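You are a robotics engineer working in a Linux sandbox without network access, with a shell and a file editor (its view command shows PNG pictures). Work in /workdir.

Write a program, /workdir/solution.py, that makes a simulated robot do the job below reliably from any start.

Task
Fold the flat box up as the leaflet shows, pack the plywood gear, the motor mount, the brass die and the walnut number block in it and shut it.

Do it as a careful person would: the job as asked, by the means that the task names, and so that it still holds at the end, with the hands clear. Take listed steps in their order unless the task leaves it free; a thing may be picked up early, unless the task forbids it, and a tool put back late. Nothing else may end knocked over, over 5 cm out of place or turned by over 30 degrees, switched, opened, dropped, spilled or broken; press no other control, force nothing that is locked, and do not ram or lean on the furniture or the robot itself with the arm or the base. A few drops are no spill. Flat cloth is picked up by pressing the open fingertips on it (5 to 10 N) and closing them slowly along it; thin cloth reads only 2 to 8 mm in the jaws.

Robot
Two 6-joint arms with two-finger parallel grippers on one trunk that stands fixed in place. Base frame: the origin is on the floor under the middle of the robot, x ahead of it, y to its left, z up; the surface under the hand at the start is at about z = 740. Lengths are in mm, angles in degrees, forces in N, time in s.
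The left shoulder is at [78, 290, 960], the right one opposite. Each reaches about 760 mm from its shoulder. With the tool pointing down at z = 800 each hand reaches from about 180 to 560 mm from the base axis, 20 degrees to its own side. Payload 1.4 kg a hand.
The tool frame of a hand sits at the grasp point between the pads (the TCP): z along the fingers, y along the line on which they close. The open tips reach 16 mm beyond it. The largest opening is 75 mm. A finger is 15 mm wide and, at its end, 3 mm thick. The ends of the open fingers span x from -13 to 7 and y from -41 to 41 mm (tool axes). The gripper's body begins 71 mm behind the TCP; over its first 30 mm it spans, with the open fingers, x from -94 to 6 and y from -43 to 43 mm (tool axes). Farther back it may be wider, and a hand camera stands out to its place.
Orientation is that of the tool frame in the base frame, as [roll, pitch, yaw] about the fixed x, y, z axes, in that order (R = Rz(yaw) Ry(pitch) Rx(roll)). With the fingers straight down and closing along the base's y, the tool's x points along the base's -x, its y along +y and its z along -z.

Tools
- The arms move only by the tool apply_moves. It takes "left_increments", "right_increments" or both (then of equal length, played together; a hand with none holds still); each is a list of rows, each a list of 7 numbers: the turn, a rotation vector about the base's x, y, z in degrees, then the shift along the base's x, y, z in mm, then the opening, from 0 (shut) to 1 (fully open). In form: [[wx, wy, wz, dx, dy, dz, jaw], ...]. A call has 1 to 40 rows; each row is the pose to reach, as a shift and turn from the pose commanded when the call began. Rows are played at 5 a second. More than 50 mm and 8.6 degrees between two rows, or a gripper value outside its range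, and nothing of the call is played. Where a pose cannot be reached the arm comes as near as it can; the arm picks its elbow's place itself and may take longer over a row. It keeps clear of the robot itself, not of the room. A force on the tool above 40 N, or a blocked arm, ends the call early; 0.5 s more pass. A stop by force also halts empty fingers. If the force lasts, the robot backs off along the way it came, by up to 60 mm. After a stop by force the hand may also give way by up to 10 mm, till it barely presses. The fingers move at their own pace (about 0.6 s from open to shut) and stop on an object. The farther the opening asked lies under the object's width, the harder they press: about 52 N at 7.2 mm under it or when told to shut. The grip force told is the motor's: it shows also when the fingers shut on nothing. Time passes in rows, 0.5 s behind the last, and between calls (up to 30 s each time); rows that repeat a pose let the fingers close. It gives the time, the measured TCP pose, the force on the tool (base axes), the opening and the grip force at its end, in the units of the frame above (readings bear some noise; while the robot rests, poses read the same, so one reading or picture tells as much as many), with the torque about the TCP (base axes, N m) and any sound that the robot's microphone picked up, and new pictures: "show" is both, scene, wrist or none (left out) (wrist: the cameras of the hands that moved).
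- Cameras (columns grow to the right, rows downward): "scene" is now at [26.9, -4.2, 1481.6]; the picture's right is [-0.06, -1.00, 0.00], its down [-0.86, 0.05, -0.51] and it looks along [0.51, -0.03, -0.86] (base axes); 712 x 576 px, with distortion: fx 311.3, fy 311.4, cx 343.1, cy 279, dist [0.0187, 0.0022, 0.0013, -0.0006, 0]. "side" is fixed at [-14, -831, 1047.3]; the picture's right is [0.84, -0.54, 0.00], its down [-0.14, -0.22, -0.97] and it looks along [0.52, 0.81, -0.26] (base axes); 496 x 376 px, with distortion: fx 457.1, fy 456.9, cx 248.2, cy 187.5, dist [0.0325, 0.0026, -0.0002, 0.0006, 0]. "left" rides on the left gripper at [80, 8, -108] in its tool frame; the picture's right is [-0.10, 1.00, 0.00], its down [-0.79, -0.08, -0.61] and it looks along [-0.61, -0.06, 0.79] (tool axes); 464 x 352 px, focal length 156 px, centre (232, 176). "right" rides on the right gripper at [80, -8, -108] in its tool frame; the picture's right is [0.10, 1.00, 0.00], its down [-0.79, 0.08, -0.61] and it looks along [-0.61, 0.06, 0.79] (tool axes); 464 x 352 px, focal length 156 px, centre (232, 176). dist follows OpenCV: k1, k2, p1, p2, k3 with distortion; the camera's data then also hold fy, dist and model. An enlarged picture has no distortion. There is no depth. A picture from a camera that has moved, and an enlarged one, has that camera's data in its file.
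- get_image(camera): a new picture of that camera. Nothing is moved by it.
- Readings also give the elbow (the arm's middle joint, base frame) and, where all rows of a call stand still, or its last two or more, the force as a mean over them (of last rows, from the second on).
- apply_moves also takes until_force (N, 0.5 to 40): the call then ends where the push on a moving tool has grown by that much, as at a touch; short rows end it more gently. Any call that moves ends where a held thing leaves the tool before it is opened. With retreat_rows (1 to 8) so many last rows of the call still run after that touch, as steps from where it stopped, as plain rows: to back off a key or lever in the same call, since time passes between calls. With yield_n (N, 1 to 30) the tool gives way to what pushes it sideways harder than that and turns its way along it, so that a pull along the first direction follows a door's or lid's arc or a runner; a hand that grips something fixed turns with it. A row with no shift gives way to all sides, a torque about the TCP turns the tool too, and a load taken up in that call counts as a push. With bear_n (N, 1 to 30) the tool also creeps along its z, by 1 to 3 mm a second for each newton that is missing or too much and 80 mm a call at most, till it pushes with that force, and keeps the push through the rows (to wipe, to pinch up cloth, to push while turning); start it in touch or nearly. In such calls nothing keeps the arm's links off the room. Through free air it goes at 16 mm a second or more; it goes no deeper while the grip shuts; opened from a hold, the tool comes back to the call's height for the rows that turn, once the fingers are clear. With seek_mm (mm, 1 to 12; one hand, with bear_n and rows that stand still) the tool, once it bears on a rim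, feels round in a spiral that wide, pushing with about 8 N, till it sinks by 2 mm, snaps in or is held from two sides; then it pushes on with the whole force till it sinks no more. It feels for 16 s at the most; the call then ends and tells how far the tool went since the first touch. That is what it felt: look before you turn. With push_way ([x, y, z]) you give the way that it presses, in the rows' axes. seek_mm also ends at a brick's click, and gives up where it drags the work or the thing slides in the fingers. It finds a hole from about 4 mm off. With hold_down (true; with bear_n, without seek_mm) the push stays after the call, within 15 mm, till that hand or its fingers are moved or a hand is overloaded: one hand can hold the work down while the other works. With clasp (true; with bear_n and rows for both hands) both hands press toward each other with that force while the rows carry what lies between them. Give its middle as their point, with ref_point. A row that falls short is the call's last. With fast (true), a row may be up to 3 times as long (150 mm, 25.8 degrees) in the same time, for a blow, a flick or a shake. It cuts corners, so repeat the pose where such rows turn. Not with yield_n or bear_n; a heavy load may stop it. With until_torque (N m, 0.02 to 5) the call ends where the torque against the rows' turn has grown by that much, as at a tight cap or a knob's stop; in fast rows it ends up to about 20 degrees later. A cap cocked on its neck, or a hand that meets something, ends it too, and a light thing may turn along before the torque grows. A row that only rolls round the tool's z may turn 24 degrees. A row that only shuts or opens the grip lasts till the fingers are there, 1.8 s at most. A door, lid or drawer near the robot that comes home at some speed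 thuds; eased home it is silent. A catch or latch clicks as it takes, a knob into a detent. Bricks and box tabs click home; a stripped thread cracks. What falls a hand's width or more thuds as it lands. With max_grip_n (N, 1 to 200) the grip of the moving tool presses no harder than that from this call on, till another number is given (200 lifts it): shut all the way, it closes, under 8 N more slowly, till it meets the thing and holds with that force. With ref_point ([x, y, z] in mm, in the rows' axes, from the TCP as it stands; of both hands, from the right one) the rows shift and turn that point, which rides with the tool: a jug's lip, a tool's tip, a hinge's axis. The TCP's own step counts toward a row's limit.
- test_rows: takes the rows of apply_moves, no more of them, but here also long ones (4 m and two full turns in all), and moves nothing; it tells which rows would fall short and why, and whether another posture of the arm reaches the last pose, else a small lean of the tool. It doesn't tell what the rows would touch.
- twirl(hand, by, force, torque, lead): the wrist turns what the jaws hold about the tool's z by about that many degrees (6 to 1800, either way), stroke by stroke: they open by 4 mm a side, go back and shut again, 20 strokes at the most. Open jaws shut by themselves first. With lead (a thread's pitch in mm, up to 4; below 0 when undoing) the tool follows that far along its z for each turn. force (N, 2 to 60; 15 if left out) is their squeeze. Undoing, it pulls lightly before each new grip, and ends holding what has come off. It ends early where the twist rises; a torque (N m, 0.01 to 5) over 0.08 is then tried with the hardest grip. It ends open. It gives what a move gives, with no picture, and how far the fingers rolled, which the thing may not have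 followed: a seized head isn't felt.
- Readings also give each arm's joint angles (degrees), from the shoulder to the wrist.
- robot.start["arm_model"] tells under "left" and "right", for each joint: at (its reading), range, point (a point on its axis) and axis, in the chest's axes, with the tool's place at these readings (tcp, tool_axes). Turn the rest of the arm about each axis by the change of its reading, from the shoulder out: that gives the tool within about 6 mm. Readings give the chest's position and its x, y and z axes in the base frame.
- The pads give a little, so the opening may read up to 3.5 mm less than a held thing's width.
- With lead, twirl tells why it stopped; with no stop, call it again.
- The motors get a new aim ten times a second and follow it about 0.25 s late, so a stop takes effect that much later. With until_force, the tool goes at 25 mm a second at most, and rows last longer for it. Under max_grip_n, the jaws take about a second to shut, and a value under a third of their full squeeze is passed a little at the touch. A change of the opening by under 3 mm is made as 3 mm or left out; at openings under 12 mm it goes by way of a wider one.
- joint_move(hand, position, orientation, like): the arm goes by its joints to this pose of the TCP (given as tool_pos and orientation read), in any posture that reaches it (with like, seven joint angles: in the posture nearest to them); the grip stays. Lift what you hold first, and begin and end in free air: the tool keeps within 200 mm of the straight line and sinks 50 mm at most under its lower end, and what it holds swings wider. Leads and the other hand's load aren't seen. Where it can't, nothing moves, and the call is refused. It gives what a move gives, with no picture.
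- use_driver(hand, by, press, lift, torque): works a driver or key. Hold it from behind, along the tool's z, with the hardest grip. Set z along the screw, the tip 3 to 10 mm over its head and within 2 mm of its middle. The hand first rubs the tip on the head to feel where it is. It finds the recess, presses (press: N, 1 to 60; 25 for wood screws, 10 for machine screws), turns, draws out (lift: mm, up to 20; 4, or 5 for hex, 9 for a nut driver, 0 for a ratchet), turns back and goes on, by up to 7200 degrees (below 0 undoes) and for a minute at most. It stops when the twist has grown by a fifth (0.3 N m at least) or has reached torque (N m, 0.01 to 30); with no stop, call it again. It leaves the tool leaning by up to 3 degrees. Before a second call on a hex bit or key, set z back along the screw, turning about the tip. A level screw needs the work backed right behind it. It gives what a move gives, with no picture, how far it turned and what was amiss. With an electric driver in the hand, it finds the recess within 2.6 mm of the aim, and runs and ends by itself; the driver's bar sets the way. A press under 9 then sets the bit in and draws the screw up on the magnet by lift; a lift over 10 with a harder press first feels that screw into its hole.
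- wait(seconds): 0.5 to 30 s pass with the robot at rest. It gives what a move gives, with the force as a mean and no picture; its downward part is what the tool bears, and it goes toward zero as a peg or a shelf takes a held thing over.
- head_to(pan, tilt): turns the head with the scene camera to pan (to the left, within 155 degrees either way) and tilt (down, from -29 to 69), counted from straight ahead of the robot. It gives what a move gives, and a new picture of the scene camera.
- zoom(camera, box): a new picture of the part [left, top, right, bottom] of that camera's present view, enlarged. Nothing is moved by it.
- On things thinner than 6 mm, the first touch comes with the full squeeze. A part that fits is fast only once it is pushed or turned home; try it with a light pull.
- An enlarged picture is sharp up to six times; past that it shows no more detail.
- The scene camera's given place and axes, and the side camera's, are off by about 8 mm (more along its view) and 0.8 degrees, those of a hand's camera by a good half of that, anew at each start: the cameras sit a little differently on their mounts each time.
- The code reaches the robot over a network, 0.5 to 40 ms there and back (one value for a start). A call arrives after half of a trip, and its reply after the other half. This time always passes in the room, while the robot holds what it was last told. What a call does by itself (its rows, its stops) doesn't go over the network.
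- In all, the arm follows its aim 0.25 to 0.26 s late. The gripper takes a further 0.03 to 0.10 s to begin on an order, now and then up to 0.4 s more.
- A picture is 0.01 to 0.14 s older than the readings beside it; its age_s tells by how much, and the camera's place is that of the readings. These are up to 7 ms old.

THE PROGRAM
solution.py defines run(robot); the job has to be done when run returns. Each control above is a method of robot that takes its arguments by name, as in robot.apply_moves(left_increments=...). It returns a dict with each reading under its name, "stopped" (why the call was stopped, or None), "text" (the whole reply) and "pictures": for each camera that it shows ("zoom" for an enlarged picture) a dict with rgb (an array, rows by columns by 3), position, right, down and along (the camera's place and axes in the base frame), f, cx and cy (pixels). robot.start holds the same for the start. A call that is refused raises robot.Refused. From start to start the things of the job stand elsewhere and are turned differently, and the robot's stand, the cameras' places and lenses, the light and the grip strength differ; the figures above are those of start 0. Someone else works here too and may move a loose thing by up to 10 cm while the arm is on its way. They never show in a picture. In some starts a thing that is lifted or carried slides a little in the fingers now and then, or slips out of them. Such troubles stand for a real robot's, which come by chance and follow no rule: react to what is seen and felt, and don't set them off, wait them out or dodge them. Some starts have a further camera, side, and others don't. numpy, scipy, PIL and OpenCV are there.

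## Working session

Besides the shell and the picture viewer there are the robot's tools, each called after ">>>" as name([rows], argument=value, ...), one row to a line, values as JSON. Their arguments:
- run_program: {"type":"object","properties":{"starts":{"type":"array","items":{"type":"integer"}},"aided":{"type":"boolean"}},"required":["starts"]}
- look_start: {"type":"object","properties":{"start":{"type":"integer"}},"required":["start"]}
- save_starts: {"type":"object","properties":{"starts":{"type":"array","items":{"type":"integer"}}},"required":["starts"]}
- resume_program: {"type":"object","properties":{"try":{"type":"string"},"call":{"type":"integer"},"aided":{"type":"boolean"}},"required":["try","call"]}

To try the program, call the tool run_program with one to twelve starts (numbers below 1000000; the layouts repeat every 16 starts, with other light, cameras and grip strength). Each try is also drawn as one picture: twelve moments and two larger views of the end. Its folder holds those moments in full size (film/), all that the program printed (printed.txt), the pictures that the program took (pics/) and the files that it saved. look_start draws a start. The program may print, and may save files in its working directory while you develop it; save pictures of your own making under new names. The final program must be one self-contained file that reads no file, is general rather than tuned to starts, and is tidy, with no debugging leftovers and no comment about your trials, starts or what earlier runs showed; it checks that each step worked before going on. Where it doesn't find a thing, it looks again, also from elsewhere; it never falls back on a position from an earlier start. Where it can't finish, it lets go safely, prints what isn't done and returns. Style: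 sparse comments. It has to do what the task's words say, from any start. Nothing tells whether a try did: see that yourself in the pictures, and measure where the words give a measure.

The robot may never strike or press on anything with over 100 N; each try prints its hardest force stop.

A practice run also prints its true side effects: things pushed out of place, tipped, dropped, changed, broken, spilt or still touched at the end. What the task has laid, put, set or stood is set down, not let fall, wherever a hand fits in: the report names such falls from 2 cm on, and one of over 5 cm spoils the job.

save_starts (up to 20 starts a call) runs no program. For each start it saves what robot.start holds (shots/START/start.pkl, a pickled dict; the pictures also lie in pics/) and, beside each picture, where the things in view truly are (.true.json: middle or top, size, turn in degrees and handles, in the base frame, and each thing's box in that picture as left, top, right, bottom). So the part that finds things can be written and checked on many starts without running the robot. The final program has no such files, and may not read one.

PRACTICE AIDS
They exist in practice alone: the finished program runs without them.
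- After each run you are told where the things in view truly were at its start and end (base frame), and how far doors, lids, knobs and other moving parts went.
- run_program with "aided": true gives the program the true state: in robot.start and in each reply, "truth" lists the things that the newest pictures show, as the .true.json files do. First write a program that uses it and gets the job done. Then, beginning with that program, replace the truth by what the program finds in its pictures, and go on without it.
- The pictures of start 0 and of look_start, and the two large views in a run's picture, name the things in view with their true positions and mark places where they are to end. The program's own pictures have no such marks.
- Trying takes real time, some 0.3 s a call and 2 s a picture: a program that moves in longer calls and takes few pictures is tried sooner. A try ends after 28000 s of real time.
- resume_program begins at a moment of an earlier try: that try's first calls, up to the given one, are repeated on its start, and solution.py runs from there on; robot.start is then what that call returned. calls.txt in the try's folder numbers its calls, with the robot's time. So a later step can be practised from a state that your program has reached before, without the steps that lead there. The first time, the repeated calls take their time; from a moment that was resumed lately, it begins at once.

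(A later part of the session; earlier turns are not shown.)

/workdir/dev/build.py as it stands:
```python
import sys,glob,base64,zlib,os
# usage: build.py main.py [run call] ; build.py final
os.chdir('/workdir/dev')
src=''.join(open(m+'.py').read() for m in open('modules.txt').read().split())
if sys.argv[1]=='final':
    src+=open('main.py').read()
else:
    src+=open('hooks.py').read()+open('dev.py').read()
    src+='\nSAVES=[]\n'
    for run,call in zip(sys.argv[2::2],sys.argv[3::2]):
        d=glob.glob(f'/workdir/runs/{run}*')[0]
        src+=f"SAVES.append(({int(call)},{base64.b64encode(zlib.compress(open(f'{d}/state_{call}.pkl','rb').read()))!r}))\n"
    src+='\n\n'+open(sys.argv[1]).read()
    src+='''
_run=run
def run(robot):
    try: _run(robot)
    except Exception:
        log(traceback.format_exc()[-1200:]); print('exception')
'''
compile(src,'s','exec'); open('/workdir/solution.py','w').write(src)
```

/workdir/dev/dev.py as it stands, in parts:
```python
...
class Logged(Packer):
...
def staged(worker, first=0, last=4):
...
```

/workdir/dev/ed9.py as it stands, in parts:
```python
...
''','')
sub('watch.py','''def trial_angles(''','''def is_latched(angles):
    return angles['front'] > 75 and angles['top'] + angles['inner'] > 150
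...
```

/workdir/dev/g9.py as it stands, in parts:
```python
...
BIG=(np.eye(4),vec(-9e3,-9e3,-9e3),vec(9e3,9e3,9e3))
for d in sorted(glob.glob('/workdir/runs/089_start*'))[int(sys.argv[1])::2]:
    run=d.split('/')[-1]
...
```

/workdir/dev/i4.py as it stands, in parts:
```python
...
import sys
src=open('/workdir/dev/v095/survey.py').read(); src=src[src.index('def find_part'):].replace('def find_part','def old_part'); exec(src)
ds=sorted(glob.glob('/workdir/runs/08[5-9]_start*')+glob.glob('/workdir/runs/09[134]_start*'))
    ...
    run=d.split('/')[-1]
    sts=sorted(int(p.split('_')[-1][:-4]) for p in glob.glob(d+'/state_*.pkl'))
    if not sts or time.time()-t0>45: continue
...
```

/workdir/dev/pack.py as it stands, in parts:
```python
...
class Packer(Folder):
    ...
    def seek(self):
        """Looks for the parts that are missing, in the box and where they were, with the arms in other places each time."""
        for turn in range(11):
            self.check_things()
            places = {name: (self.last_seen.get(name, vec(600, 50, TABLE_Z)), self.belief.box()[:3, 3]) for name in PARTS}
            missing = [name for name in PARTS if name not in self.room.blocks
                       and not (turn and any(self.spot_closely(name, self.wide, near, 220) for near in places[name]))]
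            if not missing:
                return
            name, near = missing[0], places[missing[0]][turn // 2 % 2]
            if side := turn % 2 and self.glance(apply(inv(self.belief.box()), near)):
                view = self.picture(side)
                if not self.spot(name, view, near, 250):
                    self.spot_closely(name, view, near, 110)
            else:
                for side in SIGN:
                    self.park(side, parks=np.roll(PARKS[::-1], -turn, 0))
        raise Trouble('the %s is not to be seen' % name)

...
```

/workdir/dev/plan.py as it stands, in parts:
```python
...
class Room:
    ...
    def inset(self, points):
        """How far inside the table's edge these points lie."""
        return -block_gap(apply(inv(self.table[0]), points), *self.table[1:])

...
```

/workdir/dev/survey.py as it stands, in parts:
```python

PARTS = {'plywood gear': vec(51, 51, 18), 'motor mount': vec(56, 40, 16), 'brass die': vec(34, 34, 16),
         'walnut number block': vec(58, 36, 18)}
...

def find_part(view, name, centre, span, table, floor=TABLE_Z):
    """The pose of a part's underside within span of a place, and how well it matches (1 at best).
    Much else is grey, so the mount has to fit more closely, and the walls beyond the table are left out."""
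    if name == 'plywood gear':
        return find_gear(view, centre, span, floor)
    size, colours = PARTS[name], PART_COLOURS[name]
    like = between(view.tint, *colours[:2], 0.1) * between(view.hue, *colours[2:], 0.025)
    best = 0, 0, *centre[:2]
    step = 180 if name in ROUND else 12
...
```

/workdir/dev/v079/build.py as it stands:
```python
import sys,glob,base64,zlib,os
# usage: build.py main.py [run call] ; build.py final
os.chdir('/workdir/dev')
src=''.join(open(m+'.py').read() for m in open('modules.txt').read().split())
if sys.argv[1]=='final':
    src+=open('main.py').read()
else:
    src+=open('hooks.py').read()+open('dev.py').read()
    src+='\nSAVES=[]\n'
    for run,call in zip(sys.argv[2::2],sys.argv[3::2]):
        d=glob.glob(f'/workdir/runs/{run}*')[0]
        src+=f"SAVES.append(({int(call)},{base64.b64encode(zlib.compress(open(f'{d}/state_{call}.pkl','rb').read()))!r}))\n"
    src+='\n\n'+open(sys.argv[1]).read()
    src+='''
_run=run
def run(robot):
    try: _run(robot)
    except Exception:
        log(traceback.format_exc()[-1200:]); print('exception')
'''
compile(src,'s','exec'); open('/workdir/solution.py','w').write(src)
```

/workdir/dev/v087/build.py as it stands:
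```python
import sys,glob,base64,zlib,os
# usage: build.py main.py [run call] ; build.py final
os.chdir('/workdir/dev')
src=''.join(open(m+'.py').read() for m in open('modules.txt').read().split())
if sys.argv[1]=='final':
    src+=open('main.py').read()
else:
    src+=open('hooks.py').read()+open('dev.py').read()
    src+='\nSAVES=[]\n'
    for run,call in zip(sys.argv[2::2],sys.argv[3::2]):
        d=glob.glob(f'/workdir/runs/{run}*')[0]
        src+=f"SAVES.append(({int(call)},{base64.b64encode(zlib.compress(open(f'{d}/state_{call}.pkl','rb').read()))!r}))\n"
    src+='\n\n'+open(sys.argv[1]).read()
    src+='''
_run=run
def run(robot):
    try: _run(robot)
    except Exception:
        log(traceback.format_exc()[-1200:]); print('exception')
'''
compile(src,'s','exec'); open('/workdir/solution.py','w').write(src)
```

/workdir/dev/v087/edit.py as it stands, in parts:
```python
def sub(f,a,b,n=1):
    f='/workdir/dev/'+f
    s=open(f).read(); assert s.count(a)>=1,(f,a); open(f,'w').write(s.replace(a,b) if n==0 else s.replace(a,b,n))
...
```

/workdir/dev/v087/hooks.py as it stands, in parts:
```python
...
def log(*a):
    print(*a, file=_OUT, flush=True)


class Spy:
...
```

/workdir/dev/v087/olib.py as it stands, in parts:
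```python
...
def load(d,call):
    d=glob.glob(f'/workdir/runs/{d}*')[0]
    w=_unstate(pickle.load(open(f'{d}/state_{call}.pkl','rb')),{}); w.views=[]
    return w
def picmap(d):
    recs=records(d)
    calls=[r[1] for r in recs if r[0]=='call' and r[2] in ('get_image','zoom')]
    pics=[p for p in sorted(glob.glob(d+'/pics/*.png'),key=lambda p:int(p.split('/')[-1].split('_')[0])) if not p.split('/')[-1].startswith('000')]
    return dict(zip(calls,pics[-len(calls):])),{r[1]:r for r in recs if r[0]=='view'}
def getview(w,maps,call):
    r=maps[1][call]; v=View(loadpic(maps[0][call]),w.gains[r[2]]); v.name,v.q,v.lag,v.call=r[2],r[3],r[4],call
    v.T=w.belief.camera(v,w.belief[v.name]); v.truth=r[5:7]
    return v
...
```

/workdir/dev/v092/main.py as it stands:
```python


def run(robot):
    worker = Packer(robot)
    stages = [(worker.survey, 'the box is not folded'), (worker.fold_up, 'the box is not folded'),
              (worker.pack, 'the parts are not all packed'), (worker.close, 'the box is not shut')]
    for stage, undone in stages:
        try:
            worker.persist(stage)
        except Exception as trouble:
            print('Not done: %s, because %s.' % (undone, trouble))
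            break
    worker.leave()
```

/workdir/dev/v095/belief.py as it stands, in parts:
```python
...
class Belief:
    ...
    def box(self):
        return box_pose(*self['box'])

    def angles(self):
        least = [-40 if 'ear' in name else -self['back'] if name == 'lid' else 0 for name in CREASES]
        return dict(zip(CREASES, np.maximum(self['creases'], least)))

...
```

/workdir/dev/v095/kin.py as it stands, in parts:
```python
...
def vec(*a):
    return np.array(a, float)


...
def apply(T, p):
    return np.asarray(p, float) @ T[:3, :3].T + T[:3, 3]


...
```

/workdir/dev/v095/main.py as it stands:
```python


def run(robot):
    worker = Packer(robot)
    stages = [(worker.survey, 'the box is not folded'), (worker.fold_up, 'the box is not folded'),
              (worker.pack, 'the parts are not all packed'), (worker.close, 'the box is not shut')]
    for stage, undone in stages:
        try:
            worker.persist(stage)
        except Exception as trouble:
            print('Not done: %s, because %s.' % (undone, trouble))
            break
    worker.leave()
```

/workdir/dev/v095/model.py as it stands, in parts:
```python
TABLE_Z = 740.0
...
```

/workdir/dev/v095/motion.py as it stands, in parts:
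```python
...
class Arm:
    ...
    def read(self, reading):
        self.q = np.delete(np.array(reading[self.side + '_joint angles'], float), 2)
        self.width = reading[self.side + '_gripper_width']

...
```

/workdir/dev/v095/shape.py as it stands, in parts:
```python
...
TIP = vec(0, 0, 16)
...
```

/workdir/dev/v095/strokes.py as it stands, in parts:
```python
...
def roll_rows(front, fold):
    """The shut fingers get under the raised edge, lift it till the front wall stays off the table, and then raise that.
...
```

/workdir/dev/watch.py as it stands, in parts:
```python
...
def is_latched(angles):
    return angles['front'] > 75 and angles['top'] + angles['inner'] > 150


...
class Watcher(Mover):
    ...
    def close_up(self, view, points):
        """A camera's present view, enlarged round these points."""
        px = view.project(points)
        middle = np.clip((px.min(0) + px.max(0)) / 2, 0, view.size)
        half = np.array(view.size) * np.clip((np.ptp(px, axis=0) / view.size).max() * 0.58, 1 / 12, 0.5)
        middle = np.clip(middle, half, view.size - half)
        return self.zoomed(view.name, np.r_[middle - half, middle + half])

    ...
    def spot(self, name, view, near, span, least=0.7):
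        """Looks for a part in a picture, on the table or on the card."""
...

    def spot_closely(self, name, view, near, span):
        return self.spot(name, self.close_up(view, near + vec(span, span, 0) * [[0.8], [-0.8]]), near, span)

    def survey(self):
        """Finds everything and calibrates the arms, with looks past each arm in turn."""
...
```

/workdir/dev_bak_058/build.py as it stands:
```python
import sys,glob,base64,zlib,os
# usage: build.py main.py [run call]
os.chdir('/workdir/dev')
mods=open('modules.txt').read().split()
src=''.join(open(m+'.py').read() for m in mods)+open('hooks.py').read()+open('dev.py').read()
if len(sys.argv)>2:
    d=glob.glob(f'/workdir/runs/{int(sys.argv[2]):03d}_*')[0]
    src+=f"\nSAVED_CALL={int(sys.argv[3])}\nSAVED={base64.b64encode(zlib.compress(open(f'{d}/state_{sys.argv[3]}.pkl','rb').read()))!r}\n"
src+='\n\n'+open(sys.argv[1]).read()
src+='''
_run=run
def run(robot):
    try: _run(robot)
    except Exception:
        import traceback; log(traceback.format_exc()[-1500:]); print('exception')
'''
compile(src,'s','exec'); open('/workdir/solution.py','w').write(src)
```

```bash
cd /workdir/dev; export OMP_NUM_THREADS=1 OPENBLAS_NUM_THREADS=1; cat > ed11.py <<'E'
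from edit import sub
sub('watch.py','''    def spot_closely(self, name, view, near, span):
        return self.spot(name, self.close_up(view, near + vec(span, span, 0) * [[0.8], [-0.8]]), near, span)''','''    def spot_closely(self, name, view, near, span, least=0.7):
        return self.spot(name, self.close_up(view, near + vec(span, span, 0) * [[0.8], [-0.8]]), near, span, least)''')
sub('pack.py','''with the arms in other places each time."""''','''with the arms in other places each time
        and content with a slightly poorer match."""''')
sub('pack.py','''            places = {name: (self.last_seen.get(name, vec(600, 50, TABLE_Z)), self.belief.box()[:3, 3]) for name in PARTS}
''','''            places = {name: (self.last_seen.get(name, vec(600, 50, TABLE_Z)), self.belief.box()[:3, 3]) for name in PARTS}
            least = min(0.74 - 0.02 * turn, 0.7)
''')
sub('pack.py','self.spot_closely(name, self.wide, near, 220) for','self.spot_closely(name, self.wide, near, 220, least) for')
sub('pack.py','''                if not self.spot(name, view, near, 250):
                    self.spot_closely(name, view, near, 110)''','''                if not self.spot(name, view, near, 250, least):
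                    self.spot_closely(name, view, near, 110, least)''')
E
python3 ed11.py
cat > i5.py <<'E'
from olib import *
import sys
src=open('/workdir/dev/v095/survey.py').read(); src=src[src.index('def find_part'):].replace('def find_part','def old_part'); exec(src)
ds=sorted(glob.glob('/workdir/runs/089_start*')+glob.glob('/workdir/runs/091_start*'))
t0=time.time()
for d in ds[::-1][int(sys.argv[1])::2]:
    run=d.split('/')[-1]
    sts=sorted(int(p.split('_')[-1][:-4]) for p in glob.glob(d+'/state_*.pkl'))
    if not sts or time.time()-t0>25 or run.endswith('124'): continue
    w=load(run,sts[0]); maps=picmap(d); out=[]
    for c in [c for c in sorted(maps[0]) if c in maps[1]][-14::2]:
        v=getview(w,maps,c); t=time.time()
        m0=old_part(v,'motor mount',(560,0),vec(560,750),w.room.table)[1]; t1=time.time(); T,m1=find_part(v,'motor mount',(560,0),vec(560,750),w.room.table)
        out.append('%s %.2f/%.2f'%(v.name[0],m0,m1)+('@%d'%w.room.inset(T[:3,3]) if m1>m0+0.01 else ''))
    print(run,' '.join(out),'%.1f/%.1fs'%(t1-t,time.time()-t1),flush=True)
E
(python3 i5.py 0 > /tmp/o0 2>&1 &); python3 i5.py 1; sleep 2; cat /tmp/o0
cat > r_abort.py <<'E'
class Aborting(Logged):
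    aborted = False

    def force(self, side, goal, opening, *a):
        behind = super().force(side, goal, opening, *a)
        if not self.aborted and sys._getframe(1).f_code.co_name == 'roll' and apply(goal, TIP)[2] > TABLE_Z + 68 and opening > 0:
            self.aborted = True
            log('    forced abort at', apply(goal, TIP), opening)
            return 99
        return behind

    def take(self, steps):
        if steps[0][1] not in ('front',) and is_latched(self.belief.angles()):
            raise SystemError('latched')
        return super().take(steps)


def run(robot):
    Logged.limit = 840
    staged(Aborting(Spy(robot)))
E
python3 build.py r_abort.py; python3 - <<'E'
from dry import *
for r in roll_rows(0,20): print(np.round(r),end=' ')
E
```

```text
091_start128 l 0.67/0.67 r 0.27/0.11 s 0.92/0.92 r 0.82/0.82 l 0.26/0.12 s 0.92/0.92 l 0.23/0.23 0.3/1.3s
089_start126 s 0.79/0.79 r 0.73/0.73 r 0.52/0.09 r 0.87/0.87 s 0.25/0.25 r 0.26/0.23 s 0.20/0.20 0.4/1.3s
089_start121 s 0.15/0.15 l 0.85/0.85 r 0.48/-0.07 s 0.14/0.14 l 0.06/0.04 s -0.00/-0.17 s -0.06/-0.06 0.3/1.3s
091_start143 l 0.04/0.39@14 l 0.65/0.65 s 0.95/0.95 r 0.89/0.89 r 0.22/-0.11 s 0.88/0.88 l 0.16/0.23@16 0.3/1.3s
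089_start138 l 0.83/0.83 l 0.27/0.27 r 0.92/0.92 r 0.87/0.87 s 0.22/0.22 r 0.29/0.04 s -0.19/-0.19 0.3/1.0s
089_start125 r 0.26/0.29@60 r 0.79/0.79 r 0.18/0.13 r 0.85/0.85 s 0.08/0.22@1 r 0.25/0.11 s 0.14/0.14 0.5/1.0s
[135.  75. -50.   0.   0.  20.] [117.  22. -50.   0.   0.  20.] [110.   3. -50.   0.   0.  20.] [ 80   3 -50   0   0  40] [ 65   4 -50   0   2  40] [ 62  16 -50   0  14  40] [ 56  27 -50   0  26  40] [ 47  38 -50   0  40  40] [ 58  19 -50   0  18  40] [ 60   4 -50   0  14  40] [ 52   3 -50   0  14  40] [ 43   3 -50   0  14  40] [ 38.  13. -50.  -0.  26.  40.] [ 32.  22. -50.  -0.  42.  40.] [ 25.  30. -50.  -0.  58.  40.] [ 15.  36. -50.   0.  74.  40.] [  5.  38. -50.   0.  88.  40.] [  6.  48. -50.   0.  88.  40.] [ -0.  59. -50.  30.  88.  40.] [ -8.  69. -50.  44.  88.  40.] [-16.  79. -50.  53.  88.  40.] [-26.  76. -50.  52.  88.  56.] [-29.  69. -43.  49.  86.  72.] [-30.  61. -34.  46.  84.  88.] [-30.  52. -20.  42.  83. 104.] [-29.  43.  -4.  38.  83. 120.] [-26.  34.   2.  35.  84. 135.] [-22.  26.   2.  30.  86. 150.] [-16.  20.   2.  20.  88. 165.] [ -8.  16.   2.  10.  90. 180.] [-41.  19.   2.  75.  90. 180.] [-41.  72.   2.  75.  90. 180.] 
```

```bash
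cd /workdir/dev; sed -i 's/> TABLE_Z + 68 and opening > 0:/> TABLE_Z + 46:/' r_abort.py; python3 build.py r_abort.py
```

```text
(no output)
```

>>> run_program(starts=[172,164], aided=true)

```text
start 172: the program ran to its end; ended at 754 s after 361 calls; force stops 0; side effects: none; picture: runs/096_start172/film.png
truly, at the start (base frame, mm): flat box middle [261.0, -146.0, 741.0], turned 138.0 degrees; plywood gear middle [512.0, -19.0, 749.0], turned 159.0 degrees; flat box inside top [260.0, -147.0, 743.0], turned 138.0 degrees; motor mount middle [647.0, 228.0, 748.0], turned -50.0 degrees; brass die middle [655.0, 27.0, 748.0], turned 125.0 degrees; walnut number block middle [381.0, 106.0, 749.0], turned 80.0 degrees; flat box front wall middle [332.0, -65.0, 741.0], turned to -0.0 degrees (shut 90.0, open 0.0); flat box wall top middle [352.0, -44.0, 741.0], turned to -0.0 degrees (shut 90.0, open 0.0); flat box left side middle [345.0, -220.0, 741.0], turned to 0.0 degrees (shut 90.0, open 0.0); flat box left front ear middle [416.0, -139.0, 741.0], turned to -0.0 degrees (shut 90.0, open 0.0); flat box inner wall middle [370.0, -22.0, 741.0], turned to -0.0 degrees (shut 90.0, open 0.0); flat box right front ear middle [249.0, 9.0, 741.0], turned to -0.0 degrees (shut 90.0, open 0.0); flat box right side middle [177.0, -71.0, 741.0], turned to 0.0 degrees (shut 90.0, open 0.0); flat box back wall middle [190.0, -226.0, 741.0], turned to -0.0 degrees (shut 90.0, open 0.0); flat box left back ear middle [274.0, -300.0, 741.0], turned to 0.0 degrees (shut 90.0, open 0.0); flat box lid middle [123.0, -302.0, 741.0], turned to 0.0 degrees (shut 90.0, open 0.0)
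truly, at the end (base frame, mm): flat box middle [370.0, -87.0, 742.0], turned 161.0 degrees; plywood gear middle [555.0, -91.0, 749.0], turned 134.0 degrees; flat box inside top [369.0, -88.0, 743.0], turned 161.0 degrees; motor mount middle [579.0, 135.0, 748.0], turned -48.0 degrees; brass die middle [655.0, 27.0, 748.0], turned 125.0 degrees; walnut number block middle [544.0, -191.0, 749.0], turned 48.0 degrees; flat box wall top middle [395.0, -13.0, 793.0], turned to 79.7 degrees (shut 90.0, open 0.0); flat box right front ear middle [340.0, 6.0, 768.0], turned to 89.6 degrees (shut 90.0, open 0.0); flat box inner wall middle [394.0, -16.0, 769.0], turned to 99.4 degrees (shut 90.0, open 0.0); flat box front wall middle [396.0, -9.0, 767.0], turned to 89.5 degrees (shut 90.0, open 0.0); flat box left front ear middle [450.0, -31.0, 768.0], turned to 89.6 degrees (shut 90.0, open 0.0); flat box right side middle [287.0, -58.0, 767.0], turned to 88.8 degrees (shut 90.0, open 0.0); flat box left side middle [452.0, -115.0, 767.0], turned to 88.8 degrees (shut 90.0, open 0.0); flat box right back ear middle [288.0, -144.0, 768.0], turned to 84.6 degrees (shut 90.0, open 0.0); flat box left back ear middle [399.0, -182.0, 768.0], turned to 85.6 degrees (shut 90.0, open 0.0); flat box back wall middle [335.0, -188.0, 742.0], turned to -0.0 degrees (shut 90.0, open 0.0)
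truly, parts that move: flat box front wall turns from 90 (shut) to 0 (open) degrees: -0 at the start, -0.3 to 92 on the way, 89.5 at the end; flat box wall top turns from 90 (shut) to 0 (open) degrees: -0 at the start, -0 to 79.7 on the way, 79.7 at the end; flat box left side turns from 90 (shut) to 0 (open) degrees: 0 at the start, 0 to 141.6 on the way, 88.8 at the end; flat box left front ear turns from 90 (shut) to 0 (open) degrees: -0 at the start, -11.3 to 144 on the way, 89.6 at the end; flat box inner wall turns from 90 (shut) to 0 (open) degrees: -0 at the start, -0.7 to 124.6 on the way, 99.4 at the end; flat box right front ear turns from 90 (shut) to 0 (open) degrees: -0 at the start, -8.1 to 151.1 on the way, 89.6 at the end; flat box right side turns from 90 (shut) to 0 (open) degrees: 0 at the start, 0 to 140.1 on the way, 88.8 at the end; flat box back wall turns from 90 (shut) to 0 (open) degrees: -0 at the start, -0 to 0.2 on the way, -0 at the end
exception

start 164: the program ran to its end; ended at 760 s after 369 calls; force stops 0; side effects: none; picture: runs/096_start164/film.png
truly, at the start (base frame, mm): flat box middle [263.0, -170.0, 741.0], turned 140.0 degrees; plywood gear middle [624.0, -113.0, 749.0], turned 99.0 degrees; flat box inside top [262.0, -171.0, 743.0], turned 140.0 degrees; motor mount middle [544.0, 0.0, 748.0], turned -147.0 degrees; brass die middle [555.0, -229.0, 748.0], turned -13.0 degrees; walnut number block middle [715.0, -1.0, 749.0], turned 55.0 degrees; flat box left side middle [349.0, -242.0, 741.0], turned to 0.0 degrees (shut 90.0, open 0.0); flat box right front ear middle [246.0, -16.0, 741.0], turned to -0.0 degrees (shut 90.0, open 0.0); flat box left front ear middle [418.0, -159.0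, 741.0], turned to -0.0 degrees (shut 90.0, open 0.0); flat box inner wall middle [368.0, -44.0, 741.0], turned to -0.0 degrees (shut 90.0, open 0.0); flat box wall top middle [350.0, -66.0, 741.0], turned to -0.0 degrees (shut 90.0, open 0.0); flat box front wall middle [332.0, -88.0, 741.0], turned to -0.0 degrees (shut 90.0, open 0.0); flat box left back ear middle [280.0, -324.0, 741.0], turned to 0.0 degrees (shut 90.0, open 0.0); flat box back wall middle [194.0, -252.0, 741.0], turned to -0.0 degrees (shut 90.0, open 0.0); flat box right side middle [177.0, -98.0, 741.0], turned to -0.0 degrees (shut 90.0, open 0.0); flat box left lid wing middle [204.0, -398.0, 741.0], turned to 0.0 degrees (shut 90.0, open 0.0)
truly, at the end (base frame, mm): flat box middle [394.0, -160.0, 742.0], turned 178.0 degrees; plywood gear middle [624.0, -113.0, 749.0], turned 99.0 degrees; flat box inside top [394.0, -162.0, 743.0], turned 178.0 degrees; motor mount middle [452.0, 97.0, 748.0], turned -128.0 degrees; brass die middle [555.0, -229.0, 748.0], turned -13.0 degrees; walnut number block middle [570.0, -46.0, 749.0], turned 30.0 degrees; flat box wall top middle [396.0, -82.0, 793.0], turned to 80.6 degrees (shut 90.0, open 0.0); flat box right front ear middle [338.0, -80.0, 768.0], turned to 89.6 degrees (shut 90.0, open 0.0); flat box left front ear middle [454.0, -84.0, 768.0], turned to 89.6 degrees (shut 90.0, open 0.0); flat box inner wall middle [396.0, -86.0, 768.0], turned to 98.5 degrees (shut 90.0, open 0.0); flat box front wall middle [396.0, -79.0, 767.0], turned to 89.5 degrees (shut 90.0, open 0.0); flat box left side middle [481.0, -163.0, 767.0], turned to 88.8 degrees (shut 90.0, open 0.0); flat box right side middle [307.0, -158.0, 767.0], turned to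 88.8 degrees (shut 90.0, open 0.0); flat box left back ear middle [450.0, -241.0, 768.0], turned to 88.7 degrees (shut 90.0, open 0.0); flat box right back ear middle [333.0, -237.0, 768.0], turned to 89.1 degrees (shut 90.0, open 0.0); carriage middle [523.0, 92.0, 754.0], turned -124.0 degrees
truly, parts that move: flat box left side turns from 90 (shut) to 0 (open) degrees: 0 at the start, 0 to 141.3 on the way, 88.8 at the end; flat box right front ear turns from 90 (shut) to 0 (open) degrees: -0 at the start, -0.6 to 143.8 on the way, 89.6 at the end; flat box left front ear turns from 90 (shut) to 0 (open) degrees: -0 at the start, -10.7 to 149.8 on the way, 89.6 at the end; flat box inner wall turns from 90 (shut) to 0 (open) degrees: -0 at the start, -0.1 to 123.2 on the way, 98.5 at the end; flat box wall top turns from 90 (shut) to 0 (open) degrees: -0 at the start, -0.1 to 80.7 on the way, 80.6 at the end; flat box front wall turns from 90 (shut) to 0 (open) degrees: -0 at the start, -0.2 to 92 on the way, 89.5 at the end; flat box left back ear turns from 90 (shut) to 0 (open) degrees: 0 at the start, -10.9 to 152.7 on the way, 88.7 at the end; flat box back wall turns from 90 (shut) to 0 (open) degrees: -0 at the start, -0.5 to 0.8 on the way, -0.4 at the end
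exception
```

```bash
cd /workdir/runs; grep -E "spot.*mount|rake|transfer|MISHAP" 096_start172/log.txt | cut -c1-130 | head -24; for s in 172 164; do echo == $s; awk '/roll/{f=1} f' 096_start$s/log.txt | grep -vE "^ +(File|~|[a-z].*\(|\^)|^tion|^ +\^" | cut -c1-170 | head -22; done; cd ../dev; python3 build.py final; python3 chk.py; cp ../solution.py final_v7.py; diff final_v6.py final_v7.py
```

```text
[67 t149 w172 m342] transfer walnut number block right 9 9 False
[78 t199 w201 m342] transfer plywood gear right 8 8 False
[89 t216 w217 m342] rake motor mount left 18
      spot 92 left mount [636. 232.] e-11,4,2 tilt 0
      spot 94 left mount [596. 190.] e-13,6,1 tilt 0
[95 t231 w232 m348] rake motor mount left 22
      spot 97 left mount [598. 189.] e-11,5,1 tilt 0
      spot 99 left mount [569. 142.] e-10,7,0 tilt 0
    MISHAP the front wall does not roll over ['roll']
    MISHAP a pose is out of reach ['roll', 'follow', 'play', 'send', 'send']
  STAGE MISHAP SystemError latched ['fold_up', 'take']
== 172
[252 t607 w636 m350] s251 ('roll', 'front') left 2 10
    forced abort at [360.6  41.5 792.7] 0.0
    MISHAP the front wall does not roll over ['roll']
      fit refused 291 scene
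      locate True [362.1 -81.9  71.9] [372. -86.  72.]
    m289 g1 box 362,-82,72 e-10,4,-0.1 | front 49/46 top 9/2! inner 11/22!
[295 t670 w701 m441] s294 ('roll', 'front') left 6 14
      >> 346 heard: click, click
      >> 349 left hand : row 5 (row 5: the arm would meet the other arm; short by 15.0 mm and 0.0 degrees)
    MISHAP a pose is out of reach ['roll', 'follow', 'play', 'send', 'send']
      >> 352 left hand : row 2 (row 2: the arm would meet the other arm; short by 6.0 mm and 0.0 degrees)
    m359 g0 box 361,-83,71 e-9,4,0.1 | front 90/90 top 78/80 inner 101/99 s+ 89/89 s- 89/89 fe- 89/90
  STAGE MISHAP SystemError latched ['fold_up', 'take']
Traceback (most recent call last):
SystemError: latched

== 164
[264 t628 w632 m397] s263 ('roll', 'front') left -0 5
    forced abort at [353.6 -62.3 792.7] 0.0
    MISHAP the front wall does not roll over ['roll']
    m304 g0 box 395,-165,86 e2,-2,-0.8 | front 46/48 top 13/2! inner 16/25!
[307 t681 w689 m460] s306 ('roll', 'front') left 8 16
      >> 363 heard: click, click
    m367 g0 box 397,-163,88 e3,-3,-0.2 | front 89/90 top 78/81 inner 101/98 s+ 89/89 fe+ 90/90 s- 89/89 fe- 90/90
  STAGE MISHAP SystemError latched ['fold_up', 'take']
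Traceback (most recent call last):
SystemError: latched

unused ['__getitem__']
open/print ["            print('Not done: %s, because %s.' % (undone, trouble))"]
longest 156
659a660,672
> def match_before_wall(image, template, clear):
>     """Matches the mount where the grey wall may lie behind it: round its outline only the clear table counts, and its bore must show."""
>     def weigh(values, weights):
>         return cv2.matchTemplate(np.float32(values), np.float32(weights), cv2.TM_CCORR)
> 
>     whole = ndimage.binary_fill_holes(template > 0.2)
>     radius = np.hypot(*(np.indices(template.shape) - len(template) // 2)) * 74 / len(template)
>     count, total, squares = (weigh(image ** k * clear, ~whole) + weigh(image ** k, whole) for k in range(3))
>     spread = (squares - total ** 2 / count + 1) * ((template ** 2).sum() - template.sum() ** 2 / count)
>     bore, rim = (weigh(image, ring / ring.sum()) for ring in (radius < 8, np.abs(radius - 15) < 2.5))
>     return (weigh(image, template) - total * template.sum() / count) / np.sqrt(spread) * np.clip((rim - bore) / 0.25, 0, 1)
> 
> 
676c689,690
<         image *= block_gap(apply(inv(table[0]), grid), *table[1:]) < 2
---
>         behind = grid + (grid - view.T[:3, 3]) * size[2] / (view.T[2, 3] - floor - size[2])
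>         within, clear = (block_gap(apply(inv(table[0]), points), *table[1:]) < most for points, most in ((grid, 2), (behind, -10)))
681,682c695,698
<             score = cv2.matchTemplate(image, template, cv2.TM_CCOEFF_NORMED)
<             score *= np.clip(cv2.matchTemplate(image, template, cv2.TM_CCORR) / template.sum() / 0.4, 0, 1)
---
>             score = cv2.matchTemplate(image * within, template, cv2.TM_CCOEFF_NORMED)
>             if name == 'motor mount' and not clear.all():
>                 score = np.maximum(score, match_before_wall(image, template, clear))
>             score *= np.clip(cv2.matchTemplate(image * within, template, cv2.TM_CCORR) / template.sum() / 0.4, 0, 1)
1265c1281
<     def withdraw(self):
---
>     def withdraw(self, below=70):
1276c1292
<                 self.let_go(side)
---
>                 self.let_go(side, below)
1287c1303
<     def let_go(self, side):
---
>     def let_go(self, side, below):
1290c1306
<         if apply(T, TIP)[2] < TABLE_Z + 70:
---
>         if apply(T, TIP)[2] < TABLE_Z + below:
1313a1330,1333
> def is_latched(angles):
>     return angles['front'] > 75 and angles['top'] + angles['inner'] > 150
> 
> 
1455a1476,1477
>         if belief['front'] > 60 and not is_latched(belief.angles()):  # it may spring back at any time
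>             changes = {'front': (65, 20), **changes}
1551,1552c1573,1574
<     def spot_closely(self, name, view, near, span):
<         return self.spot(name, self.close_up(view, near + vec(span, span, 0) * [[0.8], [-0.8]]), near, span)
---
>     def spot_closely(self, name, view, near, span, least=0.7):
>         return self.spot(name, self.close_up(view, near + vec(span, span, 0) * [[0.8], [-0.8]]), near, span, least)
1851,1854d1872
< def is_latched(angles):
<     return angles['front'] > 75 and angles['top'] + angles['inner'] > 150
< 
< 
2096c2114
<             self.withdraw()
---
>             self.withdraw(115 if action == self.roll else 70)
2299c2317,2318
<         """Looks for the parts that are missing, in the box and where they were, with the arms in other places each time."""
---
>         """Looks for the parts that are missing, in the box and where they were, with the arms in other places each time
>         and content with a slightly poorer match."""
2302a2322
>             least = min(0.74 - 0.02 * turn, 0.7)
2304c2324
<                        and not (turn and any(self.spot_closely(name, self.wide, near, 220) for near in places[name]))]
---
>                        and not (turn and any(self.spot_closely(name, self.wide, near, 220, least) for near in places[name]))]
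2310,2311c2330,2331
<                 if not self.spot(name, view, near, 250):
<                     self.spot_closely(name, view, near, 110)
---
>                 if not self.spot(name, view, near, 250, least):
>                     self.spot_closely(name, view, near, 110, least)
2441a2462,2463
>         self.disturb()
>         self.measure('right')
```

>>> run_program(starts=[180,188,161,163,167,169,176,178,184,186,187,191])

```text
start 180: the program ran to its end; ended at 1288 s after 580 calls; force stops 1, the hardest at 40 N; side effects: none; picture: runs/097_start180/film.png
truly, at the start (base frame, mm): flat box middle [263.0, -170.0, 741.0], turned 140.0 degrees; plywood gear middle [624.0, -113.0, 749.0], turned 99.0 degrees; flat box inside top [262.0, -171.0, 743.0], turned 140.0 degrees; motor mount middle [544.0, 0.0, 748.0], turned -147.0 degrees; brass die middle [555.0, -229.0, 748.0], turned -13.0 degrees; walnut number block middle [715.0, -1.0, 749.0], turned 55.0 degrees; flat box right front ear middle [246.0, -16.0, 741.0], turned to -0.0 degrees (shut 90.0, open 0.0); flat box inner wall middle [368.0, -44.0, 741.0], turned to -0.0 degrees (shut 90.0, open 0.0); flat box wall top middle [350.0, -66.0, 741.0], turned to -0.0 degrees (shut 90.0, open 0.0); flat box front wall middle [332.0, -88.0, 741.0], turned to -0.0 degrees (shut 90.0, open 0.0); flat box right side middle [177.0, -98.0, 741.0], turned to -0.0 degrees (shut 90.0, open 0.0); flat box left side middle [349.0, -242.0, 741.0], turned to 0.0 degrees (shut 90.0, open 0.0); flat box back wall middle [194.0, -252.0, 741.0], turned to -0.0 degrees (shut 90.0, open 0.0); flat box left front ear middle [418.0, -159.0, 741.0], turned to -0.0 degrees (shut 90.0, open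 0.0); flat box left back ear middle [280.0, -324.0, 741.0], turned to 0.0 degrees (shut 90.0, open 0.0); carriage middle [523.0, 92.0, 754.0], turned -124.0 degrees
truly, at the end (base frame, mm): flat box middle [379.0, -173.0, 741.0], turned 179.0 degrees; plywood gear middle [354.0, -145.0, 752.0], turned 77.0 degrees; flat box inside top [379.0, -175.0, 743.0], turned 179.0 degrees; motor mount middle [413.0, -213.0, 751.0], turned -91.0 degrees; brass die middle [344.0, -207.0, 751.0], turned 109.0 degrees; walnut number block middle [424.0, -148.0, 752.0], turned -1.0 degrees; flat box back wall middle [377.0, -256.0, 767.0], turned to 87.4 degrees (shut 90.0, open 0.0); flat box right back ear middle [319.0, -250.0, 767.0], turned to 89.4 degrees (shut 90.0, open 0.0); flat box left back ear middle [436.0, -253.0, 767.0], turned to 89.4 degrees (shut 90.0, open 0.0); flat box lid middle [379.0, -180.0, 794.0], turned to 91.3 degrees (shut 90.0, open 0.0); flat box right lid wing middle [297.0, -175.0, 775.0], turned to 88.7 degrees (shut 90.0, open 0.0); flat box left lid wing middle [459.0, -178.0, 775.0], turned to 94.6 degrees (shut 90.0, open 0.0); flat box right side middle [292.0, -171.0, 767.0], turned to 89.5 degrees (shut 90.0, open 0.0); flat box left side middle [466.0, -175.0, 767.0], turned to 89.5 degrees (shut 90.0, open 0.0); flat box wall top middle [381.0, -94.0, 793.0], turned to 79.4 degrees (shut 90.0, open 0.0); box leaflet middle [538.0, -540.0, 873.0], turned -136.0 degrees
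truly, parts that move: flat box right front ear turns from 90 (shut) to 0 (open) degrees: -0 at the start, -1.4 to 149.5 on the way, 89.6 at the end; flat box inner wall turns from 90 (shut) to 0 (open) degrees: -0 at the start, -0 to 124.4 on the way, 99.6 at the end; flat box wall top turns from 90 (shut) to 0 (open) degrees: -0 at the start, -0.3 to 80.3 on the way, 79.4 at the end; flat box front wall turns from 90 (shut) to 0 (open) degrees: -0 at the start, -0.3 to 92.1 on the way, 89.5 at the end; flat box right side turns from 90 (shut) to 0 (open) degrees: -0 at the start, -0 to 135 on the way, 89.5 at the end; flat box left side turns from 90 (shut) to 0 (open) degrees: 0 at the start, 0 to 141.6 on the way, 89.5 at the end; flat box back wall turns from 90 (shut) to 0 (open) degrees: -0 at the start, -0.3 to 90.5 on the way, 87.4 at the end; flat box left front ear turns from 90 (shut) to 0 (open) degrees: -0 at the start, -11.3 to 151.6 on the way, 89.6 at the end

start 188: the program ran to its end; ended at 1217 s after 565 calls; force stops 0; side effects: none; picture: runs/097_start188/film.png
truly, at the start (base frame, mm): flat box middle [261.0, -146.0, 741.0], turned 138.0 degrees; plywood gear middle [512.0, -19.0, 749.0], turned 159.0 degrees; flat box inside top [260.0, -147.0, 743.0], turned 138.0 degrees; motor mount middle [647.0, 228.0, 748.0], turned -50.0 degrees; brass die middle [655.0, 27.0, 748.0], turned 125.0 degrees; walnut number block middle [381.0, 106.0, 749.0], turned 80.0 degrees; flat box left side middle [345.0, -220.0, 741.0], turned to 0.0 degrees (shut 90.0, open 0.0); flat box front wall middle [332.0, -65.0, 741.0], turned to -0.0 degrees (shut 90.0, open 0.0); flat box left front ear middle [416.0, -139.0,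 741.0], turned to -0.0 degrees (shut 90.0, open 0.0); flat box wall top middle [352.0, -44.0, 741.0], turned to -0.0 degrees (shut 90.0, open 0.0); flat box back wall middle [190.0, -226.0, 741.0], turned to -0.0 degrees (shut 90.0, open 0.0); flat box left back ear middle [274.0, -300.0, 741.0], turned to 0.0 degrees (shut 90.0, open 0.0); flat box right side middle [177.0, -71.0, 741.0], turned to 0.0 degrees (shut 90.0, open 0.0); flat box inner wall middle [370.0, -22.0, 741.0], turned to -0.0 degrees (shut 90.0, open 0.0); flat box right front ear middle [249.0, 9.0, 741.0], turned to -0.0 degrees (shut 90.0, open 0.0); flat box lid middle [123.0, -302.0, 741.0], turned to 0.0 degrees (shut 90.0, open 0.0)
truly, at the end (base frame, mm): flat box middle [378.0, -29.0, 741.0], turned 173.0 degrees; plywood gear middle [346.0, -1.0, 752.0], turned 141.0 degrees; flat box inside top [377.0, -31.0, 743.0], turned 173.0 degrees; motor mount middle [414.0, -14.0, 751.0], turned -98.0 degrees; brass die middle [407.0, -79.0, 751.0], turned 84.0 degrees; walnut number block middle [337.0, -58.0, 752.0], turned 82.0 degrees; box leaflet middle [446.0, -495.0, 873.0], turned -132.0 degrees; flat box left back ear middle [426.0, -114.0, 767.0], turned to 89.5 degrees (shut 90.0, open 0.0); flat box back wall middle [368.0, -111.0, 767.0], turned to 87.6 degrees (shut 90.0, open 0.0); flat box right back ear middle [310.0, -100.0, 767.0], turned to 89.5 degrees (shut 90.0, open 0.0); carriage middle [523.0, 163.0, 754.0], turned -124.0 degrees; flat box wall top middle [387.0, 49.0, 793.0], turned to 77.8 degrees (shut 90.0, open 0.0); flat box lid middle [377.0, -36.0, 790.0], turned to 94.1 degrees (shut 90.0, open 0.0); flat box right front ear middle [330.0, 56.0, 767.0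], turned to 89.6 degrees (shut 90.0, open 0.0); flat box front wall middle [387.0, 52.0, 767.0], turned to 89.6 degrees (shut 90.0, open 0.0); flat box inner wall middle [386.0, 45.0, 769.0], turned to 101.2 degrees (shut 90.0, open 0.0)
truly, parts that move: flat box left side turns from 90 (shut) to 0 (open) degrees: 0 at the start, 0 to 142.3 on the way, 89.7 at the end; flat box front wall turns from 90 (shut) to 0 (open) degrees: -0 at the start, -0.3 to 90.9 on the way, 89.6 at the end; flat box left front ear turns from 90 (shut) to 0 (open) degrees: -0 at the start, -12.7 to 145.7 on the way, 89.6 at the end; flat box wall top turns from 90 (shut) to 0 (open) degrees: -0 at the start, -0.1 to 79.5 on the way, 77.8 at the end; flat box back wall turns from 90 (shut) to 0 (open) degrees: -0 at the start, -0.2 to 90.5 on the way, 87.6 at the end; flat box left back ear turns from 90 (shut) to 0 (open) degrees: 0 at the start, -13 to 153.2 on the way, 89.5 at the end; flat box right side turns from 90 (shut) to 0 (open) degrees: 0 at the start, 0 to 137.9 on the way, 89.8 at the end; flat box inner wall turns from 90 (shut) to 0 (open) degrees: -0 at the start, -0.8 to 123.6 on the way, 101.2 at the end

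start 161: the program ran to its end; ended at 305 s after 128 calls; force stops 0; side effects: none; picture: runs/097_start161/film.png
truly, at the start (base frame, mm): flat box middle [308.0, 12.0, 741.0], turned 148.0 degrees; plywood gear middle [253.0, 311.0, 749.0], turned 123.0 degrees; flat box inside top [307.0, 10.0, 743.0], turned 148.0 degrees; motor mount middle [359.0, 331.0, 748.0], turned 83.0 degrees; brass die middle [296.0, 526.0, 748.0], turned 19.0 degrees; walnut number block middle [382.0, 502.0, 749.0], turned 118.0 degrees; flat box right side middle [213.0, 71.0, 741.0], turned to 0.0 degrees (shut 90.0, open 0.0); carriage middle [255.0, 435.0, 754.0], turned -79.0 degrees; flat box back wall middle [251.0, -79.0, 741.0], turned to -0.0 degrees (shut 90.0, open 0.0); flat box right back ear middle [156.0, -19.0, 741.0], turned to 0.0 degrees (shut 90.0, open 0.0); flat box front wall middle [365.0, 102.0, 741.0], turned to -0.0 degrees (shut 90.0, open 0.0); flat box right front ear middle [270.0, 162.0, 741.0], turned to -0.0 degrees (shut 90.0, open 0.0); flat box left side middle [403.0, -48.0, 741.0], turned to -0.0 degrees (shut 90.0, open 0.0); flat box wall top middle [380.0, 127.0, 741.0], turned to -0.0 degrees (shut 90.0, open 0.0); flat box left back ear middle [346.0, -138.0, 741.0], turned to 0.0 degrees (shut 90.0, open 0.0); flat box inner wall middle [396.0, 151.0, 741.0], turned to -0.0 degrees (shut 90.0, open 0.0)
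truly, at the end (base frame, mm): flat box middle [315.0, 5.0, 741.0], turned 148.0 degrees; plywood gear middle [253.0, 311.0, 749.0], turned 123.0 degrees; flat box inside top [314.0, 4.0, 743.0], turned 148.0 degrees; motor mount middle [359.0, 331.0, 748.0], turned 83.0 degrees; brass die middle [296.0, 526.0, 748.0], turned 19.0 degrees; walnut number block middle [382.0, 502.0, 749.0], turned 118.0 degrees; flat box right side middle [221.0, 65.0, 742.0], turned to 0.1 degrees (shut 90.0, open 0.0); flat box right back ear middle [164.0, -25.0, 742.0], turned to 0.1 degrees (shut 90.0, open 0.0); flat box right front ear middle [278.0, 156.0, 742.0], turned to 0.3 degrees (shut 90.0, open 0.0); flat box left lid wing middle [288.0, -229.0, 742.0], turned to 0.0 degrees (shut 90.0, open 0.0); flat box left back ear middle [334.0, -133.0, 767.0], turned to -1.1 degrees (shut 90.0, open 0.0); flat box right lid wing middle [116.0, -120.0, 742.0], turned to -0.0 degrees (shut 90.0, open 0.0); flat box back wall middle [258.0, -86.0, 742.0], turned to 0.0 degrees (shut 90.0, open 0.0); guide rod middle [445.0, -580.0, 809.0], turned -90.0 degrees; flat box front wall middle [373.0, 96.0, 742.0], turned to 0.2 degrees (shut 90.0, open 0.0); flat box wall top middle [388.0, 120.0, 742.0], turned to -0.1 degrees (shut 90.0, open 0.0)
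truly, parts that move: flat box right side turns from 90 (shut) to 0 (open) degrees: 0 at the start, 0 to 0.1 on the way, 0.1 at the end; flat box back wall turns from 90 (shut) to 0 (open) degrees: -0 at the start, -0 to 0.3 on the way, 0 at the end; flat box right back ear turns from 90 (shut) to 0 (open) degrees: 0 at the start, 0 to 0.1 on the way, 0.1 at the end; flat box front wall turns from 90 (shut) to 0 (open) degrees: -0 at the start, -0 to 0.2 on the way, 0.2 at the end; flat box right front ear turns from 90 (shut) to 0 (open) degrees: -0 at the start, -0 to 0.3 on the way, 0.3 at the end; flat box left side turns from 90 (shut) to 0 (open) degrees: -0 at the start, -0 to 142.3 on the way, 84.2 at the end; flat box wall top turns from 90 (shut) to 0 (open) degrees: -0 at the start, -0.1 to -0 on the way, -0.1 at the end; flat box left back ear turns from 90 (shut) to 0 (open) degrees: 0 at the start, -12.9 to 0.1 on the way, -1.1 at the end
Not done: the box is not folded, because the side does not come right.

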